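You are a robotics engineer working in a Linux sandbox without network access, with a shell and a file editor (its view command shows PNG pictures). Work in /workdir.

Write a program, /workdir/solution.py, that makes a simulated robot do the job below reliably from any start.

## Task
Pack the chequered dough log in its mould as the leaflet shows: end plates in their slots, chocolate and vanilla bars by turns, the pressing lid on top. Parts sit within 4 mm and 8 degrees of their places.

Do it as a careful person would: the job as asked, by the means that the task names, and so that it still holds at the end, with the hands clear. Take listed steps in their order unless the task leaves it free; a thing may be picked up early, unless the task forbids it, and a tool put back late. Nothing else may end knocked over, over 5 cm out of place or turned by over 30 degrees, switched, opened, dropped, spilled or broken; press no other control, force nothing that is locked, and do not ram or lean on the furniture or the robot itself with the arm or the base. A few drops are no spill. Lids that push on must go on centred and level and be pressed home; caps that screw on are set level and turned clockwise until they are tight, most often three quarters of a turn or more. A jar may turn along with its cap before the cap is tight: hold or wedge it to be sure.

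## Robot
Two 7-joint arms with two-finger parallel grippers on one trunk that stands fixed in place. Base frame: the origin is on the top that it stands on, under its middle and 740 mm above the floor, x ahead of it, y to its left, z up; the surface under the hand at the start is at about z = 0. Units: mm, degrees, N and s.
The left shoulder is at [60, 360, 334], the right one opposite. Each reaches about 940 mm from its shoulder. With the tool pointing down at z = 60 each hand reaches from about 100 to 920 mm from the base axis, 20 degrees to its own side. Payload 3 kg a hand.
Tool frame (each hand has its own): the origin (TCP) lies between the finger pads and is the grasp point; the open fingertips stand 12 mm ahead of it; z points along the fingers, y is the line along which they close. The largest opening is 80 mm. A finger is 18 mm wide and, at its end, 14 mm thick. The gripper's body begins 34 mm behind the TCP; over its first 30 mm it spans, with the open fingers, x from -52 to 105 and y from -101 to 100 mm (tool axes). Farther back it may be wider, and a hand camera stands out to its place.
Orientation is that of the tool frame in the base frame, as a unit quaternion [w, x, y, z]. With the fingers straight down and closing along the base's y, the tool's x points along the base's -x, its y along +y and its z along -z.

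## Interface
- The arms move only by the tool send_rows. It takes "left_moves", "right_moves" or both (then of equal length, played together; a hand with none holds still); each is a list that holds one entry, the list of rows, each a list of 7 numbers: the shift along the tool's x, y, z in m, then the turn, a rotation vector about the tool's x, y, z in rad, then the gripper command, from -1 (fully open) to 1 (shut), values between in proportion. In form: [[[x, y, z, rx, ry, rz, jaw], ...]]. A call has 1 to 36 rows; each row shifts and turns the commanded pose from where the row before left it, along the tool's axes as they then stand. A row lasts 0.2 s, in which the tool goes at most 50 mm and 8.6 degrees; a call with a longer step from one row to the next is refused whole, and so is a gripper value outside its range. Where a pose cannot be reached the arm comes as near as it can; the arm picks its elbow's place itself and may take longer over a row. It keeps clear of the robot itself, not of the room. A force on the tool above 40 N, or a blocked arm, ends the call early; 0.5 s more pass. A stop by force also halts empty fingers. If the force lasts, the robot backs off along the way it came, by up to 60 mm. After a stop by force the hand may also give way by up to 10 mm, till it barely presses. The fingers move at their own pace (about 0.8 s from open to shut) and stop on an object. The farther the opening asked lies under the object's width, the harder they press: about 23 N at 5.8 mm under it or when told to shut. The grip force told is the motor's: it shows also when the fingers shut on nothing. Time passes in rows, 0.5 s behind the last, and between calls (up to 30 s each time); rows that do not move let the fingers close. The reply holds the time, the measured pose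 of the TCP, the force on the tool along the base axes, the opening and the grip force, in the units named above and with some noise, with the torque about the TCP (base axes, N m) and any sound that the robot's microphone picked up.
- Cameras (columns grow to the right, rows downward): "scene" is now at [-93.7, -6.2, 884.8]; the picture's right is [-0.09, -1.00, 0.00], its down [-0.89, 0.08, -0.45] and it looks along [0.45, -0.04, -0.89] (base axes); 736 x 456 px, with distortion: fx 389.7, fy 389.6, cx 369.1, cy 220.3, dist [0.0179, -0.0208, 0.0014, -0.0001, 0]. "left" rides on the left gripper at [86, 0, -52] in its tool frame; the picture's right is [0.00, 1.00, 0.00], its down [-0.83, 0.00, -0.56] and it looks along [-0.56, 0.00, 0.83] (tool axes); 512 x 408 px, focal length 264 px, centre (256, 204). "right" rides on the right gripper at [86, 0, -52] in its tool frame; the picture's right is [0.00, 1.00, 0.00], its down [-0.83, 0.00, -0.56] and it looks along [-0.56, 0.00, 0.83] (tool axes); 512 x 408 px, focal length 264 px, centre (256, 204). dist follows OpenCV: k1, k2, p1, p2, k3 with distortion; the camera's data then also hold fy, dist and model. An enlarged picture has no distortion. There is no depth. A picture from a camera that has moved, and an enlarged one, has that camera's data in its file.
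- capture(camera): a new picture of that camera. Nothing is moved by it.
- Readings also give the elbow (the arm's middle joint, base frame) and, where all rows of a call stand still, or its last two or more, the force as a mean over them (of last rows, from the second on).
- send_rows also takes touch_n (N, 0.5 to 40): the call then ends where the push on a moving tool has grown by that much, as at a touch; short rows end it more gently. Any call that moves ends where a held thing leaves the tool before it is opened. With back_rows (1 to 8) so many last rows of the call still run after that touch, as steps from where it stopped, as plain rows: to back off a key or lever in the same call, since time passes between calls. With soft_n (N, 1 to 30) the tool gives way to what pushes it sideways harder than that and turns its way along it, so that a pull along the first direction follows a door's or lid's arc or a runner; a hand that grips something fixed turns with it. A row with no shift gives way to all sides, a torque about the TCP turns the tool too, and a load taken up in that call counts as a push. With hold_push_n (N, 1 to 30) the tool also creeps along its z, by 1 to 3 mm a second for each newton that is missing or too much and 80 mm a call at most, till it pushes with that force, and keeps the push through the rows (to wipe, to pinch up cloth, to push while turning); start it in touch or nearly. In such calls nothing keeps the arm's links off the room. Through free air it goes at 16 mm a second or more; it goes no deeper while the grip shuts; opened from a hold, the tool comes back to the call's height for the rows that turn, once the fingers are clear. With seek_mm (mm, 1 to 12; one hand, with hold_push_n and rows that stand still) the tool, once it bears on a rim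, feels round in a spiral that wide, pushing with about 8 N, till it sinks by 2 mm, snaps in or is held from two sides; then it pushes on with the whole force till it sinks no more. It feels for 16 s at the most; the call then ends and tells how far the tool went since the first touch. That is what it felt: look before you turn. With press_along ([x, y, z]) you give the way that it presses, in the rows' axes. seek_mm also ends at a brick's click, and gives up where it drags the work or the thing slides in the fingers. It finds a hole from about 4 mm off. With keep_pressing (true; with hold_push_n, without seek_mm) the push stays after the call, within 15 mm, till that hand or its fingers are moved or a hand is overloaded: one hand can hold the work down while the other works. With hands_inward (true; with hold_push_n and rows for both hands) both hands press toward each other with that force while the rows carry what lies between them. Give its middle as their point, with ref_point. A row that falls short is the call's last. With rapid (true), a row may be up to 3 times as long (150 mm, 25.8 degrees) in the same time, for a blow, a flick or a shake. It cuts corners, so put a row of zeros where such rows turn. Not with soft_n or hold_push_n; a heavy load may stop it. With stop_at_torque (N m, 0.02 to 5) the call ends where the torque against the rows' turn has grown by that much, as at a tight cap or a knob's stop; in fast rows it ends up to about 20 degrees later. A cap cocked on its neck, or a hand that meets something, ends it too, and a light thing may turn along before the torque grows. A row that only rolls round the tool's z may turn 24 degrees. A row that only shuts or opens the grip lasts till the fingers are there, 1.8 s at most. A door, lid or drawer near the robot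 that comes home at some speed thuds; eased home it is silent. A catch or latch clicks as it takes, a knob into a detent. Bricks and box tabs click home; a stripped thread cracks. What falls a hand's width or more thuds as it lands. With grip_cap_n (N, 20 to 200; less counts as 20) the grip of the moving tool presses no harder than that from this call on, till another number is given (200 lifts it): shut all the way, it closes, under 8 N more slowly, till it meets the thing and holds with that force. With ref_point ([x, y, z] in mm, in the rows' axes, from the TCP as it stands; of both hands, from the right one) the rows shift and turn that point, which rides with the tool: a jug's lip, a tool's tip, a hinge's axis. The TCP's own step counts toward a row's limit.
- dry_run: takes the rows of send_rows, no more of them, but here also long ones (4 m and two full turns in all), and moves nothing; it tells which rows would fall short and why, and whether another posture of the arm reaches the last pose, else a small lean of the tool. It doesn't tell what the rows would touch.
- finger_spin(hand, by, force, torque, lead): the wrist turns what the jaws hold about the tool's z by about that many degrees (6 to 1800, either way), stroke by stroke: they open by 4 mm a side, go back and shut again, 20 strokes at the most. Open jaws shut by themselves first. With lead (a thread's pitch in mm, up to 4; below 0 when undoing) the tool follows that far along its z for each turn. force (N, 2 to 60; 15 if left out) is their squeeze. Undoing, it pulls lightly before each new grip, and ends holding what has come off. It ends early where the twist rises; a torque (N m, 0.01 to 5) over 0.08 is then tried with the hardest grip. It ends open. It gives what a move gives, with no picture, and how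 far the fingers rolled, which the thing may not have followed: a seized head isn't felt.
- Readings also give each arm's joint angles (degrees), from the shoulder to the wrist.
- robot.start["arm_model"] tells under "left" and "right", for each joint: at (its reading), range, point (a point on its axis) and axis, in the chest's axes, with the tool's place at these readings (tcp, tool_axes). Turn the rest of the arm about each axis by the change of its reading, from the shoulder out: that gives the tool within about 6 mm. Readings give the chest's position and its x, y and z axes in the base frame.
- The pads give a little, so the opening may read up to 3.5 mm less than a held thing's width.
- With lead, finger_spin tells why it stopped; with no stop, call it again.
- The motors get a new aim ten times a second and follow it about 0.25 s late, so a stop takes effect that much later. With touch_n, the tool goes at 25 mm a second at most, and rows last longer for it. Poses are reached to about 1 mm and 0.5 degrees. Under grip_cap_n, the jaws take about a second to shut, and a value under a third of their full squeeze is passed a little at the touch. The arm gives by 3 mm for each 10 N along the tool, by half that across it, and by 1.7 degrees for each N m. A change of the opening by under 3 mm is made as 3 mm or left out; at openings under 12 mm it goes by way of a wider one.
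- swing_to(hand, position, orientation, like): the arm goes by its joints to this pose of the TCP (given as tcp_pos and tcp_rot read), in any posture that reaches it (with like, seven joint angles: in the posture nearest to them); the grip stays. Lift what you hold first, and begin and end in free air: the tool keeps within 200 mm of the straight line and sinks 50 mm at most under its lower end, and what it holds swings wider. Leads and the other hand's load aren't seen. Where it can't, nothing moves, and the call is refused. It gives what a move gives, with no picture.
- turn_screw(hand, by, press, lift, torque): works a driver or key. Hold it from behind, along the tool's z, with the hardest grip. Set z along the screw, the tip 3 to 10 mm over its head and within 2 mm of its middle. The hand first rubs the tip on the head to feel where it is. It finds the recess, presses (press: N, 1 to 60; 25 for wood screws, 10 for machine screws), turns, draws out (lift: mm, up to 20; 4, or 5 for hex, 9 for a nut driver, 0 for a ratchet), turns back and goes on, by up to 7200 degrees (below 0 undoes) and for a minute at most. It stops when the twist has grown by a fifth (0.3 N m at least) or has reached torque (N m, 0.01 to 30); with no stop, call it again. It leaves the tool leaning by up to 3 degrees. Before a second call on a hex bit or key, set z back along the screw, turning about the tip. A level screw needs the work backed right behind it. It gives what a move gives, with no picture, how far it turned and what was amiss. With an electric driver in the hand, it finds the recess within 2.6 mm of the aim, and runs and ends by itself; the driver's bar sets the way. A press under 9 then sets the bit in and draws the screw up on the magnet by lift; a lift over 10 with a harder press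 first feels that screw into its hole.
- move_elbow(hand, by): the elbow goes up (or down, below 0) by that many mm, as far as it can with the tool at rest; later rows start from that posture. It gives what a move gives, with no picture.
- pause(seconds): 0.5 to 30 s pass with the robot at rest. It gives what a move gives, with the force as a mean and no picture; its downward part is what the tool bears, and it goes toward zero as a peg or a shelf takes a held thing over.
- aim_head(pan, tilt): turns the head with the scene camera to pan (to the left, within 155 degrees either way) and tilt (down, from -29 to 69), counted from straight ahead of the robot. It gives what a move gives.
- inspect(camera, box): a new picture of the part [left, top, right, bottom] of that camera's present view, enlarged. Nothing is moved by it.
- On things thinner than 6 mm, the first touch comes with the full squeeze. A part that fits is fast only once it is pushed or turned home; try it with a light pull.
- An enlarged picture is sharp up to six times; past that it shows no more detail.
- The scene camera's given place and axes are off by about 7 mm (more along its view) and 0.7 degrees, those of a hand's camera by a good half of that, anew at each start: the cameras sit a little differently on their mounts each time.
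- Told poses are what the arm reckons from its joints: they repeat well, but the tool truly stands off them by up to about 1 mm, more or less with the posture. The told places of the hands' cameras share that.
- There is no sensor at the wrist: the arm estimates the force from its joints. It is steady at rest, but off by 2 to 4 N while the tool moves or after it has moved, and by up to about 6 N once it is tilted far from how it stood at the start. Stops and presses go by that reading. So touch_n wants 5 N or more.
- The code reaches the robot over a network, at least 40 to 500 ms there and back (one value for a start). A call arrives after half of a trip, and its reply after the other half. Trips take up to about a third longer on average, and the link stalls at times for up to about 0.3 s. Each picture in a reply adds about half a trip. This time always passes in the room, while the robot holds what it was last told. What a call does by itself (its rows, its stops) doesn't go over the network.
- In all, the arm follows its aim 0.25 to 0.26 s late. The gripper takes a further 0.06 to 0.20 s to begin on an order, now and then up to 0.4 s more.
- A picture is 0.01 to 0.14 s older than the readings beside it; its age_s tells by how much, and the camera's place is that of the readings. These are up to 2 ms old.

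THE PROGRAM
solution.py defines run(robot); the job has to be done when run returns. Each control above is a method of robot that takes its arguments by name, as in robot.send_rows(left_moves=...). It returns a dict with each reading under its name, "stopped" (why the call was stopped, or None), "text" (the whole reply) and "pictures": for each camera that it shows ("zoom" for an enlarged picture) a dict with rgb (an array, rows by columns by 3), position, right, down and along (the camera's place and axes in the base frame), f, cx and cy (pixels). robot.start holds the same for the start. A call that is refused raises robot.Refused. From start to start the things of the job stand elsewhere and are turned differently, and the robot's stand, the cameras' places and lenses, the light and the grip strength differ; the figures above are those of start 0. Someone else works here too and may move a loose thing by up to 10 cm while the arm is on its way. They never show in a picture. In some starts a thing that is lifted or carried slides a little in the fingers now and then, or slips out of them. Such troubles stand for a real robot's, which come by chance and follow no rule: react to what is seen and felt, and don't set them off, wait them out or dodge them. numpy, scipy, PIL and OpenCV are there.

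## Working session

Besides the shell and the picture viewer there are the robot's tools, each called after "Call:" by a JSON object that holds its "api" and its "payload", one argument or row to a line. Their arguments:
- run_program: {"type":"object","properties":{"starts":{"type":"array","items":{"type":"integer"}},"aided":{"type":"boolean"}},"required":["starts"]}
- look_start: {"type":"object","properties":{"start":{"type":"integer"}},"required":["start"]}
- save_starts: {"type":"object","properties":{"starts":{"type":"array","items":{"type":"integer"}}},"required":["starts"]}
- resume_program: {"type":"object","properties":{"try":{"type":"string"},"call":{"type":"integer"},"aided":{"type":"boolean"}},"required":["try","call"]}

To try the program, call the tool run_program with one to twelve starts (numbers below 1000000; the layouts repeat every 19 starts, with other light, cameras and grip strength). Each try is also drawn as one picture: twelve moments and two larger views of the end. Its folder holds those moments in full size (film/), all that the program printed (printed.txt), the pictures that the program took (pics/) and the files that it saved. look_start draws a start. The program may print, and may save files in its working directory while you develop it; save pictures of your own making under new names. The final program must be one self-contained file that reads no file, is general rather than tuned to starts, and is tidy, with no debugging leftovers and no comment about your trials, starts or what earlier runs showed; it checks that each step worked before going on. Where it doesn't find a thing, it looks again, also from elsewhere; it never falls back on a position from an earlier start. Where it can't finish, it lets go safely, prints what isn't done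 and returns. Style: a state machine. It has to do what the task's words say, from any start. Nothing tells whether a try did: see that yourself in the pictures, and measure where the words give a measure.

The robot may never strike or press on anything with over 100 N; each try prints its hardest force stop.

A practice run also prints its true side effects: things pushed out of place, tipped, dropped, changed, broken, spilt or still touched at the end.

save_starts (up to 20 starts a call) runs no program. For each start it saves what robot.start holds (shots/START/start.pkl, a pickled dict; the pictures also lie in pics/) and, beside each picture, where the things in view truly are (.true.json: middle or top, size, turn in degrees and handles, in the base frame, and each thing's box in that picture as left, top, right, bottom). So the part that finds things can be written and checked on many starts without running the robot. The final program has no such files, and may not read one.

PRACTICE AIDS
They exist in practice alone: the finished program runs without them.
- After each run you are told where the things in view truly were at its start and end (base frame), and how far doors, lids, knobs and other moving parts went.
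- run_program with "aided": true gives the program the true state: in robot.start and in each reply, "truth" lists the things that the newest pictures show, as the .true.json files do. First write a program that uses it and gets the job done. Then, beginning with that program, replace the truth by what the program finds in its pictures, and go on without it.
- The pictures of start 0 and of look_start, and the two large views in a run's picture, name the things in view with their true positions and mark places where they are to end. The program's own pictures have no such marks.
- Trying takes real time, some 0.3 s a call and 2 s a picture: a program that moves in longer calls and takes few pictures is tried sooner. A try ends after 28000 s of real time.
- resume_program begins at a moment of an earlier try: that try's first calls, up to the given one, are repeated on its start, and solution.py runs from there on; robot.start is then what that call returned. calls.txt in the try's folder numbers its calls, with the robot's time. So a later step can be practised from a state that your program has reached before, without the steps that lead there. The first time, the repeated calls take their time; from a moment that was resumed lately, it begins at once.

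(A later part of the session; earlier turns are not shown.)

```bash
cd /workdir && cat src/g_job.py; cat dev/p2.py
```

```text
# ---------------------------------------------------------------- the job

class Job:
    """The state machine: each state is a method that does one step, checks it and gives the next state."""

    MOST_SETBACKS, MOST_ATTEMPTS = 20, 10     # in all, and for one place

    def __init__(self, robot):
        self.robot, self.bench = robot, Bench()
        self.arms, self.scene = [Arm(robot, 'right'), Arm(robot, 'left')], Camera(robot, 'scene')
        self.place = self.plan = None
        self.trail = []     # the tool's way since it shut on a part
        self.tried = collections.Counter()

    def run(self):
        state, setbacks = self.get_bearings, 0
        while state:
            try:
                state = state()
            except (Setback, self.robot.Refused) as trouble:
                print(f'setback in {state.__name__}: {trouble}')
                setbacks += 1
                state = None if state == self.finish else self.recover if setbacks < self.MOST_SETBACKS else self.finish
        left = [place.name for place in self.bench.open_places()]
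        print('not done: ' + ', '.join(left) if left else 'the log is packed')

    # ---- getting about and looking

    def park(self, but=None):
        for arm in self.arms:
            if arm is not but:
                arm.swing(Arm.PARK, self.bench.bulk())

    def stand(self, arm, *way):
        """Swings an arm to the first pose of a way, in a posture from which it can follow the rest."""
        q = arm.joints.postures(way[0])
        margin = arm.follow(q, list(way), self.bench.tall())[0]
        if not (margin > 3).any():
            raise Setback(f'the {arm.name} arm cannot get there')
        self.park(but=arm)
        arm.swing(q[np.argmin(posture_costs(q, margin))], self.bench.bulk())

    def scene_view(self, pan=0.0):
        self.park()
        self.robot.aim_head(pan=pan, tilt=62.0)
        pose = Camera.pose_in(self.robot.capture(camera='scene')['pictures']['scene'])
        return self.scene.look(pose, block(*Bench.AREA.T, (0, 100)), tiles=2)

    def lookouts(self):
        """Views of the bench from one standpoint after another, each with what is known to be in its way."""
        yield self.scene_view(), []
        for arm in self.arms if self.plan else ():
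            with contextlib.suppress(Setback):
                self.stand(arm, overlook(self.bench.mould.pose, self.bench.mould.pose @ HALF_TURN))
                yield arm.look(self.bench.mould.bulk.grown(40).corners), [arm.hand]
                break
        for (x, y, yaw), arm in itertools.product(((360, 200, 90), (400, 380, -90), (380, 100, 0)), self.arms):
            side = np.sign(arm.shoulder[1])
            with contextlib.suppress(Setback):
                self.stand(arm, flat(x, side * y, 330, side * yaw) @ DOWNWARD)
                yield arm.look(carry(arm.pose, block((-500, 100), (-400, 400), (330, 331))), tiles=2), [arm.hand]

    def calibrate(self, arm):
        """Finds the mould and the correction of an arm's camera from three sides of the mould."""
        mould, views = self.bench.mould, []
        way = [flat(*mould.pose[:2, 3], height, yaw) @ DOWNWARD for height, yaw in ((220, -80), (160, 0), (170, 80))]
        self.stand(arm, *way)
        for pose in way:
            arm.move(pose, step=35)
            views.append(arm.look(mould.bulk.corners))
        if correct_camera(mould, views, (10, 10, 0.001, 0.001, 0.001, 3)) < 0.7:
            raise Setback(f'the {arm.name} camera does not show the mould where it was')

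    def see_part(self, view):
        """Fits the part that is to be picked anew; gives by how many mm or degrees it is off from before."""
        part, before = self.plan.part, self.plan.part.pose
        if settle(part, [view], self.bench.things(part) + [self.plan.arm.hand]) < SURE:
            self.bench.loose.remove(part)
            return np.inf
        return max(apart(before, part.pose))

    def see_held(self, view):
        """Finds how the part sits in the fingers."""
        plan = self.plan
        plan.part.pose = plan.arm.pose @ inverse(plan.grip)
        if settle_held(plan.part, view, plan.arm.hand) < (SURE if plan.arm.holds else 0.8):
            raise Setback(f'the {plan.part.shape.name} has slipped')
        plan.grip = inverse(plan.part.pose) @ plan.arm.pose

    def see_mould(self, views, cover):
        """Fits the mould anew, and with it the seat that the plan aims for."""
        mould = self.bench.mould
        known, others = mould.pose, self.bench.things(mould) + cover
        mould.pose = flat(*known[:2, 3], 0, yaw_of(known))
        if fit(mould, views, others, (3, 3, 0.7, 0.01, 0.01, 1), (3, 2, 1.2, 0.8)) < SURE:
            found = seek(MOULD, views[0], around(known[:3, 3], 120), cover)
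            if not found:
                mould.pose = known
                raise Setback('the mould is not where it was')
            mould.pose = nearest_twin(found[0].pose, known)
        self.plan.seat = nearest_twin(self.bench.aim(self.place), self.plan.seat)

    # ---- the states

    def get_bearings(self):
        """Finds the mould and the leaflet, corrects the cameras on the mould, and takes stock."""
        bench = self.bench
        for view, cover in self.lookouts():
            found = seek(MOULD, view, np.array([[200, -400], [560, 400]]), cover)
            bench.fixtures += seek(LEAFLET, view, np.array([[380, -500], [720, 500]]), found + cover, bench.missing(LEAFLET))
            if found:
                break
        else:
            return self.finish
        bench.mould = found[0] if bench.mould is None else Thing(MOULD, nearest_twin(found[0].pose, bench.mould.pose))
        for arm in self.arms:
            self.calibrate(arm)
        if view.camera is self.scene:
            correct_camera(bench.mould, [view], np.full(6, 0.001))
        for leaflet in bench.all_of(LEAFLET):
            settle(leaflet, [view], [bench.mould])
        bench.take_stock(view, cover)
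        return self.search if bench.lacks() else self.choose

    def search(self):
        """Looks from one place after another till all parts that are still to be packed are known."""
        for view, cover in self.lookouts():
            self.bench.take_stock(view, cover)
            if cover:
                self.bench.search_mould(view, cover)
            if not self.bench.lacks() and (cover or not any(map(self.bench.in_mould, self.bench.loose))):
                break
        return self.choose

    def choose(self):
        """Ticks off a part that sits in its place, or plans how to get one there."""
        bench = self.bench
        if not bench.open_places():
            return self.finish
        self.place = place = bench.open_places()[0]
        strays = [part for part in bench.all_of(place.shape) if bench.in_mould(part)]
        if strays and bench.fits(place, strays[0]):
            bench.loose.remove(strays[0])
            place.sits = inverse(bench.mould.pose) @ strays[0].pose
            return self.choose
        self.tried[place] += 1
        if self.tried[place] > self.MOST_ATTEMPTS:
            return self.finish
        parts, seats = strays or bench.all_of(place.shape), [bench.aim(place), bench.aim(place) @ HALF_TURN]
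        planners = [lambda: best_plan(bench, self.arms, parts, seats, self.tried), lambda: best_nudge(bench, self.arms, parts, seats)]
        if self.tried[place] % 5 == 0:
            planners.reverse()
        self.plan = (strays and lane_push(bench, self.arms, strays[0], place)) or planners[0]() or planners[1]()
        return self.approach if self.plan else self.search

    def approach(self):
        """Brings the hand over the part, and looks at that and its neighbours."""
        bench, plan = self.bench, self.plan
        arm, part = plan.arm, plan.part
        self.park(but=arm)
        arm.swing(plan.posture, bench.bulk())
        arm.ready_jaws(plan.opening)
        area = around(part.pose[:3, 3], 130)
        view = arm.look(block(*area.T, (0, 60)))
        off = self.see_part(view)
        bench.take_stock(view, [arm.hand], area)
        if off > 20 or part not in bench.loose:
            return self.search if bench.lacks() else self.choose
        self.vet_plan()
        return self.nudge if isinstance(plan, Push) else self.close_in

    def nudge(self):
        """Shoves the part to where it is better placed, and looks where it has got to."""
        bench, push = self.bench, self.plan
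        arm, part = push.arm, push.part
        over, start, end, back, up = push.way_ahead()
        arm.move(over, raised(start, 25))
        arm.ease(start)
        arm.try_move(end, touch_n=6)
        part.pose, part.seen_from = frame((arm.pose - end)[:3, 3] + push.shove) @ part.pose, np.inf
        arm.move(*[frame((arm.commanded - end)[:3, 3]) @ pose for pose in (back, up)], step=15)
        area = around(part.pose[:3, 3], 130)
        bench.take_stock(arm.look(block(*area.T, (0, 60))), [arm.hand], area)
        return self.search if bench.lacks() else self.choose

    def close_in(self):
        """Lines the open hand up on the part by sight, from near."""
        plan = self.plan
        for _ in range(3):
            plan.arm.move(plan.way_in()[1], step=30)
            off = self.see_part(plan.arm.look(plan.part.bulk.grown(15).corners))
            if off > 25:
                raise Setback(f'the {plan.part.shape.name} is no longer where it was')
            self.vet_plan()
            if off < 3:
                break
        return self.grasp

    def vet_plan(self):
        plan, obstacles = self.plan, self.bench.bulk(self.plan.part)
        if plan.pick_gap(obstacles) < 0.5 or not plan.arm.can_follow(plan.way_ahead(obstacles)):
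            raise Setback(f'the {plan.arm.name} hand has no room at the {plan.part.shape.name}')

    def grasp(self):
        """Takes the part and lifts it."""
        bench, plan = self.bench, self.plan
        arm, part = plan.arm, plan.part
        arm.move(backed(plan.grasp, 24))
        arm.ease(plan.grasp)
        plan.grip = inverse(part.pose) @ backed(arm.pose, 0, -plan.aside)
        way_up = plan.way_up()
        self.trail = [plan.grasp, *way_up]
        bench.take(part)
        arm.set_jaws(plan.hold.shut)
        arm.move(way_up[0], step=8)
        arm.move(way_up[1], step=20)
        self.see_held(arm.look(part.shape.bulk.grown(15).at(arm.pose @ inverse(plan.grip)).corners))
        return self.bring

    def bring(self):
        """Carries the part to just over the mould, and lines it up there by sight."""
        plan = self.plan
        arm, part = plan.arm, plan.part
        self.trail += plan.way_over(arm.commanded)
        arm.move(*self.trail[3:], step=22)
        height = 6 + (RIM if part.shape is PLATE else PLATE_TOP)
        for _ in range(3):
            arm.move(plan.level(plan.seat @ plan.grip, height), step=12)
            part.pose = arm.pose @ inverse(plan.grip)
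            view = arm.look(bulk_of([part, self.bench.mould]).corners)
            self.see_held(view)
            self.see_mould([view], [part, arm.hand])
            if max(apart(arm.pose, at_height(plan.seat @ plan.grip, arm.pose[2, 3]))) < 2.5:
                return self.lower
        raise Setback(f'the {part.shape.name} does not keep still in the fingers')

    def lower(self):
        """Lowers the part to its seat and lets go."""
        bench, plan = self.bench, self.plan
        arm, drop = plan.arm, plan.drop(bench.bulk())
        if drop > LONGEST_DROP:
            raise Setback(f'the {plan.part.shape.name} has slid too far in the fingers')
        release = raised(plan.seat @ plan.grip, drop)
        off_wall = frame(-0.06 * self.place.pose[1, 3] * bench.mould.pose[:3, 1])
        arm.move(at_height(off_wall @ release, arm.commanded[2, 3]))
        arm.ease(raised(off_wall @ release, 13))
        arm.move(raised(release, 12))
        arm.ease(release)
        self.let_go(arm)
        return self.check

    def let_go(self, arm):
        arm.set_jaws(self.plan.hold.loose)
        self.trail = []
        arm.move(raised(arm.commanded, 25), step=10)
        arm.move(at_height(arm.commanded, max(arm.pose[2, 3], PLATE_TOP + 50)))

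    def check(self):
        """Looks whether the part sits in its place."""
        bench, place, plan = self.bench, self.place, self.plan
        arm, part = plan.arm, plan.part
        lane, views = place.pose[1, 3], []
        for aside in (lane, 60 if lane < 1 else -60):
            arm.try_move(overlook(bench.mould.pose @ frame((0, aside, 0)), arm.commanded))
            views.append(arm.look(bench.mould.bulk.corners))
        part.pose = plan.seat
        self.see_mould(views, [part])
        starts = [(plan.seat @ frame((x, 0, 0)), (2, 2, 0.5, 0.5, 0.5, 2)) for x in (0, -3, 3)]
        if best_fit(part, views, bench.things(), starts) > SURE:
            bench.loose.append(part)
        else:
            bench.search_mould(views[0], [])
        return self.search if bench.lacks() else self.choose

    def recover(self):
        """Puts back what is still held, and gets the hand clear for a new look."""
        if self.plan:
            arm = self.plan.arm
            arm.try_move(backed(arm.pose, 25), at_height(backed(arm.pose, 25), max(arm.pose[2, 3] + 25, CHECK)), step=12)
        if self.trail:
            self.put_back()
        if not all(arm.camera.corrected for arm in self.arms):
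            return self.get_bearings
        return self.search if self.bench.lacks() else self.choose

    def put_back(self):
        """Goes back the way that the part came and opens there; a little higher if the part may have fallen."""
        plan, (start, *way) = self.plan, self.trail
        arm = plan.arm
        reached = int(np.argmin([np.linalg.norm((pose - arm.pose)[:2, 3]) + apart(pose, arm.pose)[1] for pose in way[1:]]))
        arm.move(*[max(pose, plan.level(pose, CARRY), key=lambda T: T[2, 3]) for pose in way[reached + 1:0:-1]], step=22)
        arm.try_move(raised(start, 25), touch_n=7)
        if arm.holds:
            arm.try_move(raised(start, 1), touch_n=7)
        self.let_go(arm)

    def finish(self):
        if self.trail:
            self.put_back()
        self.park()


def run(robot):
    Job(robot).run()
exec(open('/workdir/dev/common.py').read())
np.set_printoptions(precision=0)
class Rb: start=pickle.load(open('shots/0/start.pkl','rb'))
arms=[Arm(Rb,h) for h in('right','left')]
def bench_of(i):
    TT=layout(i); b=Bench(); b.mould=[t for t in TT if t.shape is MOULD][0]; b.fixtures=[t for t in TT if t.shape in (LEAFLET,BOARD)]; b.loose=[t for t in TT if t.shape in HOLDS]
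    for t in b.loose:
        if 1<t.tilt<45:
            t.pose=min((frame(-d)@come_to_rest(t.shape,frame(d)@t.pose,bulk_of(b.fixtures)) for d in np.array([(x,y,0) for x in range(-4,5,2) for y in range(-4,5,2)],float)),key=lambda p:abs(tilt_of(p)-t.tilt))
    return b
def pack(b,out):
    for pl in b.open_places():
        A=b.aim(pl); S=[A,A@HALF_TURN]
        for k in range(4):
            p=best_plan(b,arms,b.all_of(pl.shape),S,collections.Counter())
            if p: break
            t0=time.time(); n=best_nudge(b,arms,b.all_of(pl.shape),S)
            if not n: break
            out.append(f'PUSH({n.part.pose[:2,3]}+{n.shove[:2]} {n.arm.name[0]} y{n.yaw} l{n.lean[:2]} r{n.rise} {time.time()-t0:.0f}s)'); n.part.pose=slide(n.part,n.shove,b.bulk(n.part))
        if p is None:
            out.append('NONE'+str([t.pose[:2,3] for t in b.all_of(pl.shape)])); b.loose.remove(b.all_of(pl.shape)[0])
        else:
            ob=b.bulk(p.part); d=p.drop(ob); g=p.pick_gap(ob)
            out.append(f'{p.arm.name[0]}{p.cost:.0f}'+(f'p{tilt_of(p.grip):.0f}' if tilt_of(p.grip)>1 else '')+(f'd{d:.1f}' if d>9.5 else '')+(f'g{g:.0f}' if g<5 else '')+(f'o{p.opening}' if p.opening!=p.hold.loose else '')); b.take(p.part)
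        pl.sits=pl.pose
if __name__=='__main__':
  for i in map(int,sys.argv[1:]):
    b=bench_of(i); out=[]; t0=time.time(); nb=len(b.all_of(BOARD)); pack(b,out)
    print(i,f'b{nb}',round(time.time()-t0),*out,flush=True)
```

```bash
cd /workdir && cat src/c_vision.py src/d_bench.py
```

```text
# ---------------------------------------------------------------- seeing

class Camera:
    """One of the robot's cameras, with the correction that takes its told pose to its true one."""

    def __init__(self, robot, name):
        self.robot, self.name, self.fix, self.corrected = robot, name, np.eye(4), False
        picture = robot.start['pictures'][name]
        self.size = np.array(picture['rgb'].shape[1::-1])
        self.f, self.centre = picture['f'], np.array([picture['cx'], picture['cy']])

    @staticmethod
    def pose_in(picture):
        axes = np.stack([picture['right'], picture['down'], picture['along']], 1)
        return frame(picture['position'], Rotation.from_matrix(axes).as_matrix())

    def look(self, pose, points, tiles=1):
        """An enlarged view of the points from where the camera stands, pieced from tiles x tiles pictures."""
        local = carry(inverse(pose), points)
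        pixels = self.centre + self.f * local[:, :2] / np.maximum(local[:, 2:], 1)
        low, high = np.clip([pixels.min(0), pixels.max(0)], 0, self.size)
        span = self.size * np.clip(((high - low) / self.size).max(), 0.2, 1)
        low = np.clip((low + high - span) / 2, 0, self.size - span)
        tile = span / tiles * (1.04 if tiles > 1 else 1)
        corners = [low + (span - tile) * k / max(tiles - 1, 1) for k in np.ndindex(tiles, tiles)]
        return View(self, [self.robot.inspect(camera=self.name, box=[*map(float, c), *map(float, c + tile)])['pictures']['zoom']
                           for c in corners])


class View:
    """Enlarged pictures from one standpoint, joined into one."""

    def __init__(self, camera, pictures):
        self.camera, self.told, self.f = camera, Camera.pose_in(pictures[0]), pictures[0]['f']
        scales = [self.f / p['f'] for p in pictures]
        firsts = np.array([[-p['cx'] * s, -p['cy'] * s] for p, s in zip(pictures, scales)])
        lasts = firsts + [np.array(p['rgb'].shape[1::-1]) * s for p, s in zip(pictures, scales)]
        self.centre, self.size = -firsts.min(0), (lasts.max(0) - firsts.min(0)).round().astype(int)
        rgb = np.zeros((*self.size[::-1], 3), np.float32)
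        for p, s, first in zip(pictures, scales, firsts):
            place = np.hstack([np.eye(2) * s, (first + self.centre + (s - 1) / 2)[:, None]])
            tile = cv2.warpAffine(np.float32(p['rgb']) + 1, place, tuple(self.size.tolist()), borderValue=(-1e6,) * 3)
            shared = (tile[..., 0] > 0) & (rgb[..., 0] > 0)
            gain = np.median(rgb[shared] / tile[shared], axis=0) if shared.any() else 1
            rgb = np.where(tile > 0, tile * gain, rgb)
        self.rgb = cv2.GaussianBlur(rgb, (0, 0), 0.7) + 8

    @property
    def pose(self):
        return self.told @ self.camera.fix

    def pixels(self, local):
        """Where points given in the camera's frame lie in the picture, and whether they are in it."""
        at = self.centre - 0.5 + self.f * local[..., :2] / np.maximum(local[..., 2:], 1)
        return at, ((at > 2) & (at < self.size - 3)).all(-1) & (local[..., 2] > 1)

    def shows(self, points):
        return self.pixels(carry(inverse(self.pose), points))[1]

    def likeness(self, shape, poses, margin):
        """For each pose, how well the picture stands out inside the shape's outline: 1 at best."""
        poses = (inverse(self.pose) @ poses).astype(np.float32)
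        image = cv2.GaussianBlur(np.log(self.rgb), (0, 0), margin / 2.5 * self.f / np.median(poses[:, 2, 3].clip(100)))
        image = image if shape.tint is None else (image @ np.float32(shape.tint))[..., None]
        ground = np.percentile(image[::8, ::8][self.rgb[::8, ::8, 1] > 9], 0 if shape in FIXTURES else 35)
        e, scores = shape.outline, []
        for part in np.array_split(poses, len(poses) // 2000 + 1):
            R, t = part[:, :3, :3].swapaxes(1, 2), part[:, :3, 3]
            a, b = e.facing(-apply(R, t))
            rim = a * b < 0
            out = unit(e.first * np.abs(b)[..., None] + e.second * np.abs(a)[..., None])
            at, seen = self.pixels(np.stack([e.point - margin * out, e.point + margin * out]) @ R + t[:, None])
            at, seen = np.rint(at * seen[..., None]).astype(int), seen.all(0) & rim
            inner, outer = image[at[..., 1], at[..., 0]]
            step = np.linalg.norm(inner - outer, axis=-1) / 2 if shape.tint is None else (inner - np.maximum(outer, ground))[..., 0]
            scores.append(np.sum(np.tanh(step / 0.25) * seen, 1) / np.maximum(seen.sum(1), 0.8 * rim.sum(1) + 1e-6))
        return np.concatenate(scores)

    def match(self, thing, others, reach):
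        """Seeks the thing's visible edges within reach of where its pose puts them.

        Gives the edge points, the direction across each, how far off the edge shows, its contrast and a pixel's size there.
        """
        e, T, eye = thing.shape.edges, thing.pose, self.pose[:3, 3]
        a, b = e.facing(carry(inverse(T), eye))
        rim = a * b < 0
        use = rim | ((a > 0) & (b > 0) & (dot(e.first, e.second) < 0.85) & thing.shape.creases)
        points, along, outward = carry(T, e.point[use]), e.along[use] @ T[:3, :3].T, (e.first + e.second)[use] @ T[:3, :3].T
        across = np.cross(along, unit(points - eye))
        ok = self.shows(points) & (np.linalg.norm(across, axis=1) > 0.25)
        across = unit(across * np.sign(dot(across, outward) + 1e-9)[:, None])
        ok[ok] = ~thing.hides(points[ok] + 0.1 * unit(outward[ok]), eye, 0.0)
        ok[ok] = ~self.inside(thing, points[ok])
        for other in others:
            ok[ok] = ~other.hides(points[ok], eye, -0.3)
        points, along, across = points[ok], along[ok], across[ok]
        grain = carry(inverse(self.pose), points)[:, 2] / self.f
        if not len(points):
            return points, across, grain, grain, grain
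        reach = reach + 1.5 * grain[:, None]
        offsets = reach * np.linspace(-1, 1, 25)
        width = np.maximum(reach / 12, 0.8 * grain[:, None])
        spots = (points[:, None, None, None] + across[:, None, None, None] * (offsets[..., None] + width[..., None] * SIGNS)[..., None, None]
                 + along[:, None, None, None] * np.linspace(-1.2, 1.2, 4)[:, None])
        at = self.pixels(carry(inverse(self.pose), spots))[0].astype(np.float32)
        colour = cv2.remap(self.rgb, at.reshape(len(points), -1, 2), None, cv2.INTER_LINEAR, borderMode=cv2.BORDER_REPLICATE)
        colour = colour.reshape(*at.shape[:-1], 3).mean(3)
        step = (colour[:, :, 0] - colour[:, :, 1]) / colour.mean((1, 2))[:, None]
        strength = np.linalg.norm(step, axis=2)
        if thing.shape.tint is not None:
            strength = np.maximum(0.12 * strength + step @ (thing.shape.tint - np.mean(thing.shape.tint)), 0)
        peak = (strength[:, 1:-1] >= strength[:, :-2]) & (strength[:, 1:-1] > strength[:, 2:])
        k = np.argmax(peak * strength[:, 1:-1] * np.exp(-1.5 * np.linspace(-1, 1, 25)[1:-1] ** 2), 1) + 1
        i = np.arange(len(points))
        before, best, after = strength[i, k - 1], strength[i, k], strength[i, k + 1]
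        found = offsets[i, k] + reach[:, 0] / 24 * np.clip((before - after) / np.minimum(before - 2 * best + after, -1e-9), -1, 1)
        return points, across, found, best * peak.any(1), grain

    @staticmethod
    def inside(thing, points):
        """Which points lie where two of the thing's own solids join."""
        local = carry(inverse(thing.pose), points)
        return sum(((local @ f[:, :3].T + f[:, 3]).max(1) < 0.05).astype(int) for f in thing.shape.faces) > 1


FAINT = 0.03     # the least contrast that counts as an edge


def fit(thing, views, others, spread, reaches=(6, 4, 2.5, 1.5, 1, 0.7), camera_spread=None):
    """Moves a thing till its edges lie on those in the views; gives the share of its visible edges that then do.

    spread tells how far it may be from its first pose, along and about its own axes;
    with camera_spread the camera's correction is found as well. Blur may make an outline a little fat or thin all round.
    """
    first, camera = thing.pose, views[0].camera
    swell = 1e-4 if thing.shape.creases else 0.3
    stiffness = np.array([*spread, *(camera_spread or [1e-4] * 6), swell]) ** -2.0
    for reach in reaches:
        rows, found, grain = [], [], []
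        for view in views:
            points, across, offset, contrast, size = view.match(thing, others, reach)
            keep = contrast > FAINT
            terms = []
            for T, sign in ((thing.pose, 1), (view.pose, -1)):
                n = across[keep] @ T[:3, :3]
                terms += [sign * n, sign * np.radians(np.cross(carry(inverse(T), points[keep]), n))]
            rows.append(np.hstack(terms + [size[keep, None]]))
            found.append(offset[keep])
            grain.append(size[keep])
        J, found, grain = np.vstack(rows), np.concatenate(found), np.concatenate(grain)
        moved = inverse(first) @ thing.pose, np.eye(4) if camera_spread is None else camera.fix
        so_far = np.concatenate([(*T[:3, 3], *turn_vector(T[:3, :3])) for T in moved] + [(0,)])
        change = np.zeros(13)
        for round_ in range(8):
            tolerance = np.maximum(0.12 + 0.4 * grain, reach / (2 + round_))
            weight = 1 / (1 + ((found - J @ change) / tolerance) ** 2) / (2 * tolerance) ** 2
            change = np.linalg.solve(J.T @ (J * weight[:, None]) + np.diag(stiffness), J.T @ (weight * found) - stiffness * so_far)
        thing.pose = thing.pose @ frame(change[:3], turn_by(change[3:6]))
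        if camera_spread is not None:
            camera.fix = camera.fix @ frame(change[6:9], turn_by(change[9:12]))
    return support(thing, views, others)


def support(thing, views, others):
    """The share of the thing's visible edges that the views bear out."""
    good = count = 0
    for view in views:
        _, _, offset, contrast, grain = view.match(thing, others, 1.0)
        pixels = (offset / grain)[contrast > FAINT]
        swell = np.clip(np.median(pixels), -1.5, 0.5) if len(pixels) and not thing.shape.creases else 0
        good += np.sum((contrast > FAINT) & (np.abs(offset - swell * grain) < 0.3 + 0.6 * grain))
        count += len(offset)
    return good / max(count, 25)


SURE = 0.6     # the support from which a thing counts as seen


def best_fit(thing, views, others, starts, schedules=((1.0, 1.0, 0.7), (3.5, 2.5, 1.5, 1.0, 0.7))):
    """Fits a thing from one first pose and spread after another, to the nearest edges and to the strongest; keeps the best."""
    share, best = -1.0, thing.pose
    for start, spread in starts:
        for reaches in schedules:
            thing.pose = start
            again = fit(thing, views, others, spread, reaches)
            if again > share + 0.02:
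                share, best = again, thing.pose
        if share > 0.95:
            break
    thing.pose, thing.seen_from = best, apart(views[0].pose, best)[0]
    return share


def come_to_rest(shape, pose, ground):
    """How a part that is set down level at a pose would lie on the ground there."""
    x, y = shape.bulk.halves[0, :2] - 1.5
    foot = np.array([(u, v, 0) for u in np.linspace(-x, x, 40) for v in np.linspace(-y, y, 4)])
    level = at_height(levelled(pose), max(pose[2, 3] - shape.height - 3, 3))
    plane = linprog(Z, -(foot + Z), -ground.top(carry(level, foot)), bounds=(None, None)).x
    along, up = unit((1, 0, plane[0])), unit((-plane[0], -plane[1], 1))
    return at_height(level, plane[2] + shape.height / up[2]) @ frame(R=np.stack([along, np.cross(up, along), up], 1))


def resting_poses(shape, pose, eye, ground):
    """The ways that a part may lie on the ground and show to an eye about where the pose does."""
    def on_ray(z):
        return frame((pose[:3, 3] - eye) * (z - pose[2, 3]) / (pose[2, 3] - eye[2])) @ pose

    found = []
    levels = ground.top(ground.poses[:, :3, 3])[np.linalg.norm((ground.poses - pose)[:, :2, 3], axis=1) < 200]
    heights = sorted({shape.height + 5 * round(level / 5) for level in (0, *levels) if level < 110}, key=lambda z: abs(z - pose[2, 3]))
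    for shift, z in itertools.product((0 * X, 6 * X, -6 * X, 5 * Y, -5 * Y, 14 * X, -14 * X), heights):
        rest = come_to_rest(shape, on_ray(z) @ frame(shift), ground)
        rest = frame(on_ray(rest[2, 3])[:3, 3], rest[:3, :3])
        if abs(rest[2, 3] - z) < 12 and tilt_of(rest) < 40 and all(max(apart(rest, other)) > 3 for other in found):
            found.append(rest)
            yield rest


def settle(thing, views, others):
    """Fits a thing that is known to a centimetre or two; gives its support."""
    shape, first, view = thing.shape, thing.pose, views[0]

    def lined_up(pose, xs, ys, yaws):
        poses = pose @ np.array([flat(x, y, 0, yaw) for x in xs for y in ys for yaw in yaws])
        return poses[view.likeness(shape, poses, 2 * (ys[1] - ys[0])).argmax()]

    if shape in FIXTURES:
        first, spread = at_height(levelled(first), 0), (10, 10, 0.3 if view.camera.corrected else 15, 0.01, 0.01, 4)
        starts = first, lined_up(first, range(-24, 25, 3), range(-24, 25, 3), (-3, 0, 3))
        return best_fit(thing, views, others, [(pose, spread) for pose in starts], [(10, 7, 5, 3, 2, 1.2, 0.8)])

    def starts():
        rests = [first] if shape is PLATE else resting_poses(shape, first, view.pose[:3, 3], bulk_of(others))
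        for rest in rests:
            pose = lined_up(rest, range(-8, 9, 2), np.arange(-9, 10, 1.5), range(-8, 9, 2))
            for x in (0, -4, 4) if apart(view.pose, pose)[0] < 200 else (0,):
                yield pose @ frame((x, 0, 0)), (5, 5, 0.2, 0.3, 0.2, 4) if tilt_of(rest) < 2 else (5, 5, 0.7, 2, 1.5, 4)

    return best_fit(thing, views, others + [stand_of(thing)] * (shape is PLATE), starts())


def settle_held(part, view, hand):
    """Fits a part that is held, and may have slid or swung between the fingers; gives its support."""
    held, spread = Thing(SQUEEZED.get(part.shape, part.shape), part.pose), (3, 0.5, 1, 0.7, 1.5, 0.7)

    def starts():
        yield part.pose, spread
        pivot = frame(carry(inverse(part.pose), hand.pose[:3, 3]))
        poses = part.pose @ pivot @ np.array([frame(R=turn(Y, pitch)) @ frame((x, 0, z)) for pitch in range(-60, 61, 3)
                                              for x in range(-30, 31, 2) for z in range(-20, 3, 2)]) @ inverse(pivot)
        yield poses[view.likeness(held.shape, poses, 2).argmax()], spread

    share = best_fit(held, [view], [hand], starts())
    part.pose = held.pose
    return share


def correct_camera(mould, views, spread):
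    """Finds the correction of the views' camera on the mould; gives the mould's support."""
    seen, view = Thing(MOULD, mould.pose), views[0]
    settle(seen, [view], [])
    mould.pose = at_height(seen.pose, 0) if spread[0] > 1 else mould.pose
    view.camera.fix = inverse(view.told) @ frame((mould.pose - seen.pose)[:3, 3]) @ view.pose
    share = fit(mould, views, [], spread, (14, 10, 7, 5, 3.5, 2.5, 1.5, 1, 0.7, 0.7), camera_spread=(5, 5, 5, 0.5, 0.5, 0.5))
    view.camera.corrected = share > SURE
    return share


def seek(shape, view, area, others, most=1, level=None):
    """Up to so many things of a shape that the view shows in an area (low and high x and y), beside the others.

    They are sought on the table and the boards, or else at a given level.
    """
    step, yaws = {MOULD: (10, range(0, 180, 10)), LEAFLET: (14, range(-120, -59, 4)), BOARD: (12, range(0, 180, 5)),
                  PLATE: (10, range(0, 180, 12)), LID: (9, range(0, 180, 10))}.get(shape, (7, range(0, 180, 8)))
    spots = np.array([(x, y, 0) for x in np.arange(*area[:, 0], step) for y in np.arange(*area[:, 1], step)], float)
    if shape not in FIXTURES:
        spots[:, 2] = shape.height + (level or bulk_of(others).top(spots + 5 * Z))
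    spots = spots[view.shows(spots)]
    if most < 1 or not len(spots):
        return []
    poses = np.tile([flat(0, 0, 0, yaw) for yaw in yaws], (len(spots), 1, 1, 1))
    poses[..., :3, 3] += spots[:, None]
    poses = poses.reshape(-1, 4, 4)
    scores, sure, likely = view.likeness(shape, poses, 0.7 * step), [], {}
    poses, scores = poses[scores > 0.4], scores[scores > 0.4]
    for _ in range(most + 14):
        if len(sure) == most or not len(poses):
            break
        thing = Thing(shape, poses[scores.argmax()])
        far = thing.bulk.distance(poses[:, :3, 3]) > step
        poses, scores = poses[far], scores[far]
        known = others + sure + list(likely)
        belief = sighting(thing, view, known) if stands_free(thing, view, known, 12) else 0
        if belief > 0.25:
            sure.append(thing)
        elif belief > 0:
            likely[thing] = belief
    return (sure + sorted(likely, key=likely.get, reverse=True))[:most]


def stands_free(thing, view, others, play):
    """Whether a thing would be in plain view, and not inside another."""
    shown, whole = (len(view.match(thing, cover, 1.0)[0]) for cover in (others, []))
    return shown > 0.6 * whole and thing.bulk.gap(bulk_of(others)) > -play


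def sighting(thing, view, others):
    """Fits a thing to a view, and tells by how much its edges and its colour show better than they have to."""
    share = settle(thing, [view], others)
    colour = view.likeness(thing.shape, thing.pose[None], 4)[0]
    least, both = (0.35, 0.85) if thing.shape is BOARD else (0.4, 1.1) if thing.shape in FIXTURES else (0.5, 1.35)
    return share + colour - both if min(share, colour) > least and stands_free(thing, view, others, 4 + 20 * (thing.shape in FIXTURES)) else -1


# ---------------------------------------------------------------- the bench

class Setback(Exception):
    """A step didn't work out."""


class Place:
    """Where a part belongs and, once it is packed, where it was seen to sit; both in the mould's frame."""

    def __init__(self, name, shape, pose):
        self.name, self.shape, self.pose, self.sits = name, shape, pose, None


def leaflet_order():
    """The places in the leaflet's order: end plates, three layers of three bars by turns, the lid."""
    plates = [Place(f'end plate {k + 1}', PLATE, flat(side * SLOT, 0, FLOOR + PLATE_HEIGHT / 2, 90)) for k, side in enumerate(SIGNS)]
    bars = [Place(f'bar {k % 3 + 1} of layer {k // 3 + 1}', (CHOCOLATE, VANILLA)[k % 2],
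                  flat(0, (k % 3 - 1) * LANE, FLOOR + (k // 3 + 0.5) * BAR_SIDE)) for k in range(9)]
    return plates + bars + [Place('pressing lid', LID, flat(0, 0, FLOOR + 3 * BAR_SIDE + LID_HEIGHT / 2))]


def around(point, reach):
    """The area within reach of a point, as low and high x and y."""
    return np.asarray(point)[:2] + np.outer(SIGNS, np.broadcast_to(reach, 2))


class Bench:
    """What is known to stand on the table."""

    AREA = np.array([[120, -680], [650, 680]])
    TABLE = Boxes.spanning(((-2000, 2000), (-2000, 2000), (-100, 0)))
    BEYOND = Boxes.spanning(*[((-300, 400), sorted((side * near, side * 1200)), (0, top))     # other people's things, from the mould
                              for side in SIGNS for near, top in ((540, 70), (650, 280))])

    def __init__(self):
        self.mould, self.fixtures, self.loose, self.places = None, [], [], leaflet_order()

    def open_places(self):
        return [place for place in self.places if place.sits is None]

    def things(self, but=None):
        packed = [Thing(place.shape, self.mould.pose @ place.sits) for place in self.places if place.sits is not None]
        return [thing for thing in [self.mould, *self.fixtures, *self.loose, *packed] if thing not in (but, None)]

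    def all_of(self, shape):
        return [thing for thing in self.fixtures + self.loose if thing.shape is shape]

    def bulk(self, but=None):
        return bulk_of([thing for thing in self.things(but) if thing.shape is not LEAFLET]) + self.tall()

    def tall(self):
        """What the arms' links could meet."""
        beyond = self.BEYOND.at(frame(self.mould.pose[:3, 3])) if self.mould else Boxes()
        return bulk_of(self.all_of(LEAFLET)) + self.TABLE + beyond

    def missing(self, shape):
        wanted = {LEAFLET: 1, BOARD: 2}.get(shape) or sum(place.shape is shape for place in self.open_places())
        return wanted - len(self.all_of(shape))

    def lacks(self):
        return len(self.loose) < len(self.open_places())

    def in_mould(self, part):
        return part.bulk.gap(Boxes.spanning(((-SLOT, SLOT), (-WALL, WALL), (FLOOR, 200))).at(self.mould.pose)) < 0

    def take(self, part):
        """Notes that a part is picked up; an end plate leaves its stand behind."""
        self.loose.remove(part)
        if part.shape is PLATE and not self.in_mould(part):
            self.fixtures.append(stand_of(part))

    def take_stock(self, view, cover, area=AREA):
        """Brings the things that a view shows up to date, and seeks the missing ones in it."""
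        for board in self.all_of(BOARD):
            known = board.pose
            if fit(board, [view], self.things(board) + cover, (3, 3, 0.01, 0.01, 0.01, 0.5), (7, 4, 2.5, 1.5)) < 0.5:
                board.pose = known
        self.fixtures += seek(BOARD, view, area, self.things() + cover, self.missing(BOARD))
        for part in list(self.loose):
            self.review(part, view, self.things(part) + cover)
        for shape in (PLATE, VANILLA, CHOCOLATE, LID):
            self.loose += seek(shape, view, area, self.things() + cover, self.missing(shape))

    def review(self, part, view, others):
        """Keeps the best pose known of a loose part, or forgets a part that is plainly gone."""
        distance, seen = apart(view.pose, part.pose)[0], Thing(part.shape, part.pose)
        if not view.shows(part.bulk.corners).all() or not stands_free(part, view, others, 100):
            return
        if distance > 0.7 * part.seen_from and support(part, [view], others) > SURE:
            return
        if sighting(seen, view, others) > 0:
            if distance < 1.5 * part.seen_from or max(apart(seen.pose, part.pose)) > 12:
                part.pose, part.seen_from = seen.pose, distance
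        elif view.likeness(part.shape, part.pose[None], 5)[0] < 0.6:
            self.loose.remove(part)

    def search_mould(self, view, cover):
        """Seeks the part that is next in turn in the mould and on it."""
        shape = self.open_places()[0].shape
        for level in FLOOR + BAR_SIDE * np.arange(1 if shape is PLATE else 5):
            self.loose += seek(shape, view, around(self.mould.pose[:3, 3], 100), self.things() + cover, self.missing(shape), level)

    def aim(self, place):
        """The pose to give a part at its place: a bar shares what its neighbour has left of the layer's width."""
        pose, k = place.pose.copy(), self.places.index(place)
        if place.shape in (CHOCOLATE, VANILLA) and pose[1, 3] > -1:
            edge = Thing(place.shape, self.places[k - 1].sits).bulk.corners[:, 1].max()
            pose[1, 3] = edge + BAR_SIDE / 2 + 0.3 if pose[1, 3] < 1 else min((edge + WALL) / 2, WALL - BAR_SIDE / 2)
        return self.mould.pose @ pose

    def fits(self, place, part):
        """Whether a part was seen from near to sit in a place."""
        distance, angle = apart(nearest_twin(self.mould.pose @ place.pose, part.pose), part.pose)
        return distance < 3.2 and angle < 5 and part.seen_from < 350
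```

```bash
cd /workdir && cat dev/common.py dev/debug.py build.sh dev/lg.sh; ls dev runs shots | head -120
```

```text
import pickle,json,time,sys,glob,os
for f in sorted(glob.glob('/workdir/src/[a-f]_*.py')): exec(compile(open(f).read(),f,'exec'))
np.set_printoptions(precision=2,suppress=True,linewidth=200)
class Cam:
    def __init__(s): s.fix=np.eye(4); s.corrected=False
KIND={'chocolate dough bar':CHOCOLATE,'vanilla dough bar':VANILLA,'end plate':PLATE,'pressing lid':LID,'log mould':MOULD,'leaflet':LEAFLET,'dough bar board':BOARD,'mould parts board':BOARD}
def true_things(T):
    out=[]
    for t in T:
        if t['name'] not in KIND: continue
        s=KIND[t['name']]; P=flat(*t['centre'],t['yaw'])
        if s in (MOULD,BOARD): P[2,3]=0
        if s is LEAFLET: P=at_height(P,0)@flat(0,-93.5,0)
        th=Thing(s,P); th.tilt=t.get('tilt',0); out.append(th)
    return out
def draw(view,things,others=(),scale=1,colour=(0,255,0)):
    im=np.clip(view.rgb-8,0,255).astype('u1')[:,:,::-1].copy()
    if scale!=1: im=cv2.resize(im,None,fx=scale,fy=scale,interpolation=cv2.INTER_CUBIC)
    for t in things:
        P,N,off,c,g=view.match(t,[o for o in list(things)+list(others) if o is not t],1.0)
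        at=view.pixels(carry(inverse(view.pose),P))[0]
        good=(c>FAINT)&(np.abs(off)<.3+.6*g)
        for q,k in zip((at+.5)*scale-.5,good): cv2.circle(im,(int(q[0]*16),int(q[1]*16)),16,colour if k else (0,0,255),-1,cv2.LINE_AA,shift=4)
    return im
def six(T): return np.array([*T[:3,3],*turn_vector(T[:3,:3])])
def sheet(ims,n,name='/workdir/dev/a.png'):
    H=max(i.shape[0] for i in ims); W=max(i.shape[1] for i in ims)
    out=np.zeros((H*((len(ims)+n-1)//n),W*n,3),np.uint8)
    for k,i in enumerate(ims): out[k//n*H:k//n*H+i.shape[0],k%n*W:k%n*W+i.shape[1]]=i
    cv2.imwrite(name,out)
def load_pic(run,n):
    f=glob.glob(f'{run}/pics/{n:03d}_zoom.json')[0]; p=json.load(open(f)); p['rgb']=cv2.imread(f[:-4]+'png')[:,:,::-1]; return p
def load_view(run,ns,fix=np.eye(4)):
    c=Cam(); c.fix=fix; return View(c,[load_pic(run,n) for n in ns])
def load_fits(run):
    run=glob.glob(f'/workdir/runs/{run}*')[0]; F=pickle.load(open(run+'/fits.pkl','rb'))
    calls=[l.split() for l in open(run+'/calls.txt') if l[0].isdigit()]
    nums=sorted(int(os.path.basename(f)[:-10]) for f in glob.glob(run+'/pics/*_zoom.json'))
    ins=[int(c[0]) for c in calls if c[3]=='inspect']
    return run,F,dict(zip(ins,nums))
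SH={s.name:s for s in(CHOCOLATE,VANILLA,PLATE,LID,MOULD,LEAFLET,BOARD,STAND)}
def others_of(L): return [Thing(SH.get(n) or hand_shape(17),P) for n,P in L]

def layout(n):
    out=[]
    for k in (n%19,n%19+19):
        for cam in('scene','left','right'):
            for t in true_things(json.load(open(f'/workdir/shots/{k}/pics/000_{cam}.true.json'))['things']):
                if all(o.shape is not t.shape or apart(o.pose,t.pose)[0]>10 for o in out) and abs(t.pose[1,3])<700: out.append(t)
    return out


# ======== development only
import time, pickle, traceback
np.set_printoptions(precision=1, suppress=True, linewidth=200)
LOG = open('log.txt', 'w'); DBG = {'truth': None, 'n': 0, 'clock': 0, 'fits': []}
def log(*a): print(*a, file=LOG, flush=True)
def six(T): return np.array([*T[:3, 3], *turn_vector(T[:3, :3])])
KIND = {'chocolate dough bar': CHOCOLATE, 'vanilla dough bar': VANILLA, 'end plate': PLATE, 'pressing lid': LID, 'log mould': MOULD, 'dough bar board': BOARD, 'mould parts board': BOARD}
def err(t):
    c = [q for q in DBG['truth'] or [] if KIND.get(q['name']) and KIND[q['name']].name == t.shape.name]
    if not c: return ''
    q = min(c, key=lambda q: np.linalg.norm(np.array(q['centre']) - t.pose[:3, 3]))
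    return f"err {t.pose[:3,3] - q['centre'] + (0, 0, 43 * (t.shape is MOULD))} {(yaw_of(t.pose) - q['yaw'] + 90) % 180 - 90:.1f} tilt {tilt_of(t.pose):.1f}/{q['tilt']}"
class Spy:
    def __init__(s, r): s.r = r; s.start = r.start; s.Refused = r.Refused
    def __getattr__(s, name):
        def call(**kw):
            r = getattr(s.r, name)(**kw); DBG['n'] += 1
            DBG['clock'] = r.get('clock', DBG['clock'])
            if 'truth' in r and r.get('pictures'): DBG['truth'] = r['truth']
            DBG['last'] = r if 'clock' in r else DBG.get('last')
            if r.get('stopped'): log('   STOPPED', name, r['stopped'])
            if name == 'dry_run': log('   dry', r['text'][:200])
            return r
        return call
def wrap(owner, name, after):
    f = getattr(owner, name) if owner else globals()[name]
    def g(*a, **k):
        r = f(*a, **k); after(r, *a, **k); return r
    g.__name__ = name
    setattr(owner, name, g) if owner else globals().__setitem__(name, g)
def after_move(r, arm, *way, **k):
    L = DBG['last']; e = arm.pose @ inverse(way[-1])
    log(f"   #{DBG['n']} {arm.name[0]} to {way[-1][:3,3]} off {arm.pose[:3,3] - way[-1][:3,3]} {turn_vector(e[:3,:3])} F {L[arm.name + '_wrist_force']} w {arm.width} {L[arm.name + '_grasp_force']}")
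wrap(Arm, 'try_move', after_move)
wrap(Arm, 'swing', lambda r, arm, goal, o: np.abs(goal - Arm.PARK).max() > 1 and log(f"   #{DBG['n']} swing {arm.name} {goal.round()} off {np.abs(arm.q - goal).max():.1f}"))
def drawn(view, t, others):
    im = view.__dict__.setdefault('im', np.clip(view.rgb - 8, 0, 255).astype('u1')[:, :, ::-1].copy())
    P, N, off, c, g = view.match(t, others, 1.0)
    for q, k in zip(view.pixels(carry(inverse(view.pose), P))[0], (c > FAINT) & (np.abs(off) < .3 + .6 * g)):
        cv2.circle(im, (int(q[0] * 16), int(q[1] * 16)), 14, (0, 255, 0) if k else (0, 0, 255), -1, cv2.LINE_AA, shift=4)
    cv2.imwrite(f'v{view.n:03d}.jpg', im)
wrap(View, '__init__', lambda r, v, *a: setattr(v, 'n', DBG['n']))
DEPTH = [0]
def traced(name, views_of, others_of):
    f = globals()[name]
    def g(t, *a, **k):
        DEPTH[0] += 1; first = t.pose
        try: r = f(t, *a, **k)
        finally: DEPTH[0] -= 1
        if not DEPTH[0]:
            v = views_of(a)[0]; drawn(v, t, others_of(a))
            log(f"   v{v.n} {name} {t.shape.name} {r:.2f} at {t.pose[:3,3]} moved {six(inverse(first) @ t.pose)} {err(t)}", six(v.camera.fix).round(2) if name == 'correct_camera' else '')
            DBG['fits'].append((v.n, name, t.shape.name, first, t.pose, v.camera.fix, [(o.shape.name, o.pose) for o in others_of(a)]))
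        return r
    globals()[name] = g
traced('best_fit', lambda a: a[0], lambda a: a[1]); traced('fit', lambda a: a[0], lambda a: a[1]); traced('settle', lambda a: a[0], lambda a: a[1])
traced('settle_held', lambda a: [a[0]], lambda a: [a[1]]); traced('correct_camera', lambda a: a[0], lambda a: [])
wrap(Job, 'choose', lambda r, job: r.__name__ == 'approach' and (lambda p: log('   plan', p.arm.name, p.part.pose[:3, 3], f'cost {p.cost:.0f}', *(('PUSH', p.shove, p.yaw, p.lean, p.rise) if isinstance(p, Push) else (six(p.grip @ DOWNWARD), p.opening, p.aside))))(job.plan))
def state(name):
    f = getattr(Job, name)
    def g(self):
        log(f"{name} #{DBG['n']} t={DBG['clock']:.0f} cpu={time.process_time():.0f}", self.place and self.place.name)
        try: return f(self)
        except Exception as e: log('  !!', repr(e)); raise
    g.__name__ = name; setattr(Job, name, g)
for n in ('get_bearings', 'search', 'choose', 'approach', 'close_in', 'grasp', 'bring', 'lower', 'check', 'recover', 'finish', 'nudge', 'put_back'):
    if hasattr(Job, n): state(n)
def run(robot):
    job = Job(Spy(robot))
    try: job.run()
    except Exception: log(traceback.format_exc()); print(traceback.format_exc()[-600:])
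    pickle.dump(DBG['fits'], open('fits.pkl', 'wb'))
cd /workdir; if [ "$1" = final ]; then cat src/*.py > solution.py; else cat src/*.py dev/debug.py > solution.py; fi; python -m py_compile solution.py && wc -l solution.py
# usage: lg.sh run from to
sed -n "${2:-1},${3:-9999}p" /workdir/runs/$1*/log.txt | sed -e 's/  */ /g' -e 's/\[ /[/g' -e 's/chocolate/choc/;s/vanilla/van/' | cut -c1-${4:-170}
dev:
a.png
b.png
b1.py
b2.py
b3.py
b4.py
b5.py
cases.pkl
common.py
debug.py
e1.py
e10.py
e11.py
e2.py
e3.py
e4.py
e5.py
e6.py
e7.py
e8.py
e9.py
ed.py
fit_ml0.png
fit_ml1.png
fit_ml2.png
fit_ml3.png
fit_ml4.png
fit_mr0.png
fit_mr1.png
fit_mr2.png
fit_mr3.png
fit_mr4.png
fit_mr5.png
fit_mr6.png
h0.py
h1.py
h2.py
h3.py
h4.py
kin.py
l1.py
l2.py
lg.sh
lib0.py
m0.png
m1.png
m2.png
meas.py
meas2.py
p1.py
p2.py
p3.py
q1.py
r1.py
rect.py
refit.py
s0.py
s1.py
s2.py
s3.py
s4.py
src_021
t1.py
tile.py
top.py
v1.py
v2.py
vs.py

runs:
002_start1
003_start0
004_start0
005_start0
006_start0
007_start7
008_start5
009_start10
009_start13
010_start10
010_start13
011_start0
011_start10
011_start13
012_start0
012_start10
012_start13
013_start0
014_start0
014_start10
014_start13
016_start38
016_start39
016_start41
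017_start4
018_start4
019_start4
020_start4
020_start6
021_start0
021_start1
021_start3
021_start5
021_start8
021_start9
022_start0

shots:
0
1
10
11
12
13
14
15
16
17
18
```

View /workdir/shots/2/pics/000_scene.png

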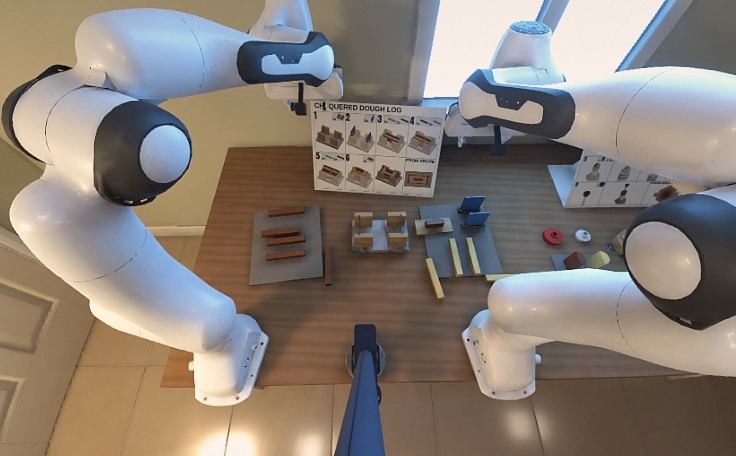

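Call:
{"api": "run_program", "payload": {
  "starts": [0,1],
  "aided": true
}}

```text
start 0: the program ran to its end; ended at 670 s after 503 calls; force stops 0; side effects: none; picture: runs/023_start0/film.png
truly, at the start (base frame, mm): chocolate dough bar middle [262.0, 254.0, 19.0], turned -74.0 degrees; vanilla dough bar middle [292.0, -94.0, 19.0], turned -18.0 degrees; chocolate dough bar middle [319.0, 328.0, 19.0], turned -94.0 degrees; vanilla dough bar middle [274.0, -172.0, 19.0], turned -4.0 degrees; chocolate dough bar middle [372.0, 232.0, 19.0], turned -180.0 degrees; vanilla dough bar middle [271.0, -226.0, 19.0], turned -4.0 degrees; chocolate dough bar middle [419.0, 321.0, 19.0], turned -94.0 degrees; vanilla dough bar middle [259.0, -312.0, 19.0], turned 88.0 degrees; chocolate dough bar middle [488.0, 198.0, 18.0], turned 99.0 degrees; end plate middle [379.0, -261.0, 51.0], turned -94.0 degrees; end plate middle [439.0, -265.0, 51.0], turned -94.0 degrees; pressing lid middle [418.0, -175.0, 28.0], turned 167.0 degrees; leaflet middle [656.0, 74.0, 133.0], turned -91.0 degrees; dough bar board middle [369.0, 324.0, 5.0], turned -94.0 degrees; log mould middle [370.0, 50.0, 43.0], turned -90.0 degrees; mould parts board middle [342.0, -203.0, 12.0], turned -94.0 degrees
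truly, at the end (base frame, mm): chocolate dough bar middle [370.0, 49.0, 47.0], turned -91.0 degrees; chocolate dough bar middle [351.0, 51.0, 65.0], turned -90.0 degrees; vanilla dough bar middle [352.0, 49.0, 47.0], turned 90.0 degrees; chocolate dough bar middle [351.0, 51.0, 29.0], turned 90.0 degrees; vanilla dough bar middle [370.0, 49.0, 65.0], turned 90.0 degrees; chocolate dough bar middle [389.0, 48.0, 29.0], turned -90.0 degrees; end plate middle [370.0, 114.0, 61.0], turned 0.0 degrees; end plate middle [370.0, -15.0, 61.0], turned 180.0 degrees; pressing lid middle [370.0, 50.0, 92.0], turned 90.0 degrees
setback in grasp: the chocolate bar has slipped
setback in grasp: the chocolate bar has slipped
the log is packed

start 1: the program ran to its end; ended at 671 s after 504 calls; force stops 0; side effects: none; picture: runs/023_start1/film.png
truly, at the start (base frame, mm): chocolate dough bar middle [220.0, 239.0, 18.0], turned 108.0 degrees; vanilla dough bar middle [261.0, -195.0, 18.0], turned -73.0 degrees; chocolate dough bar middle [303.0, 222.0, 19.0], turned -95.0 degrees; vanilla dough bar middle [305.0, -285.0, 19.0], turned -3.0 degrees; chocolate dough bar middle [365.0, 269.0, 19.0], turned -102.0 degrees; vanilla dough bar middle [302.0, -339.0, 19.0], turned -3.0 degrees; chocolate dough bar middle [403.0, 212.0, 19.0], turned -95.0 degrees; vanilla dough bar middle [322.0, -422.0, 19.0], turned -177.0 degrees; chocolate dough bar middle [471.0, 280.0, 19.0], turned 79.0 degrees; end plate middle [411.0, -373.0, 51.0], turned -93.0 degrees; end plate middle [471.0, -376.0, 51.0], turned -93.0 degrees; pressing lid middle [445.0, -265.0, 28.0], turned -3.0 degrees; mould parts board middle [374.0, -316.0, 12.0], turned -93.0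 degrees; leaflet middle [642.0, 10.0, 133.0], turned -86.0 degrees; log mould middle [370.0, -50.0, 43.0], turned -90.0 degrees; dough bar board middle [353.0, 217.0, 5.0], turned -95.0 degrees
truly, at the end (base frame, mm): chocolate dough bar middle [351.0, -49.0, 65.0], turned 90.0 degrees; vanilla dough bar middle [389.0, -51.0, 47.0], turned -90.0 degrees; chocolate dough bar middle [370.0, -51.0, 47.0], turned -90.0 degrees; vanilla dough bar middle [352.0, -50.0, 47.0], turned -90.0 degrees; chocolate dough bar middle [352.0, -51.0, 29.0], turned -90.0 degrees; chocolate dough bar middle [389.0, -51.0, 29.0], turned -90.0 degrees; end plate middle [371.0, 14.0, 61.0], turned 0.0 degrees; end plate middle [371.0, -115.0, 61.0], turned 180.0 degrees; pressing lid middle [370.0, -50.0, 92.0], turned 90.0 degrees
setback in grasp: the vanilla bar has slipped
setback in close_in: the vanilla bar is no longer where it was
setback in bring: stopped in row 5 (right hand): the held thing left the tool; the commanded pose is now the measured one
the log is packed
```

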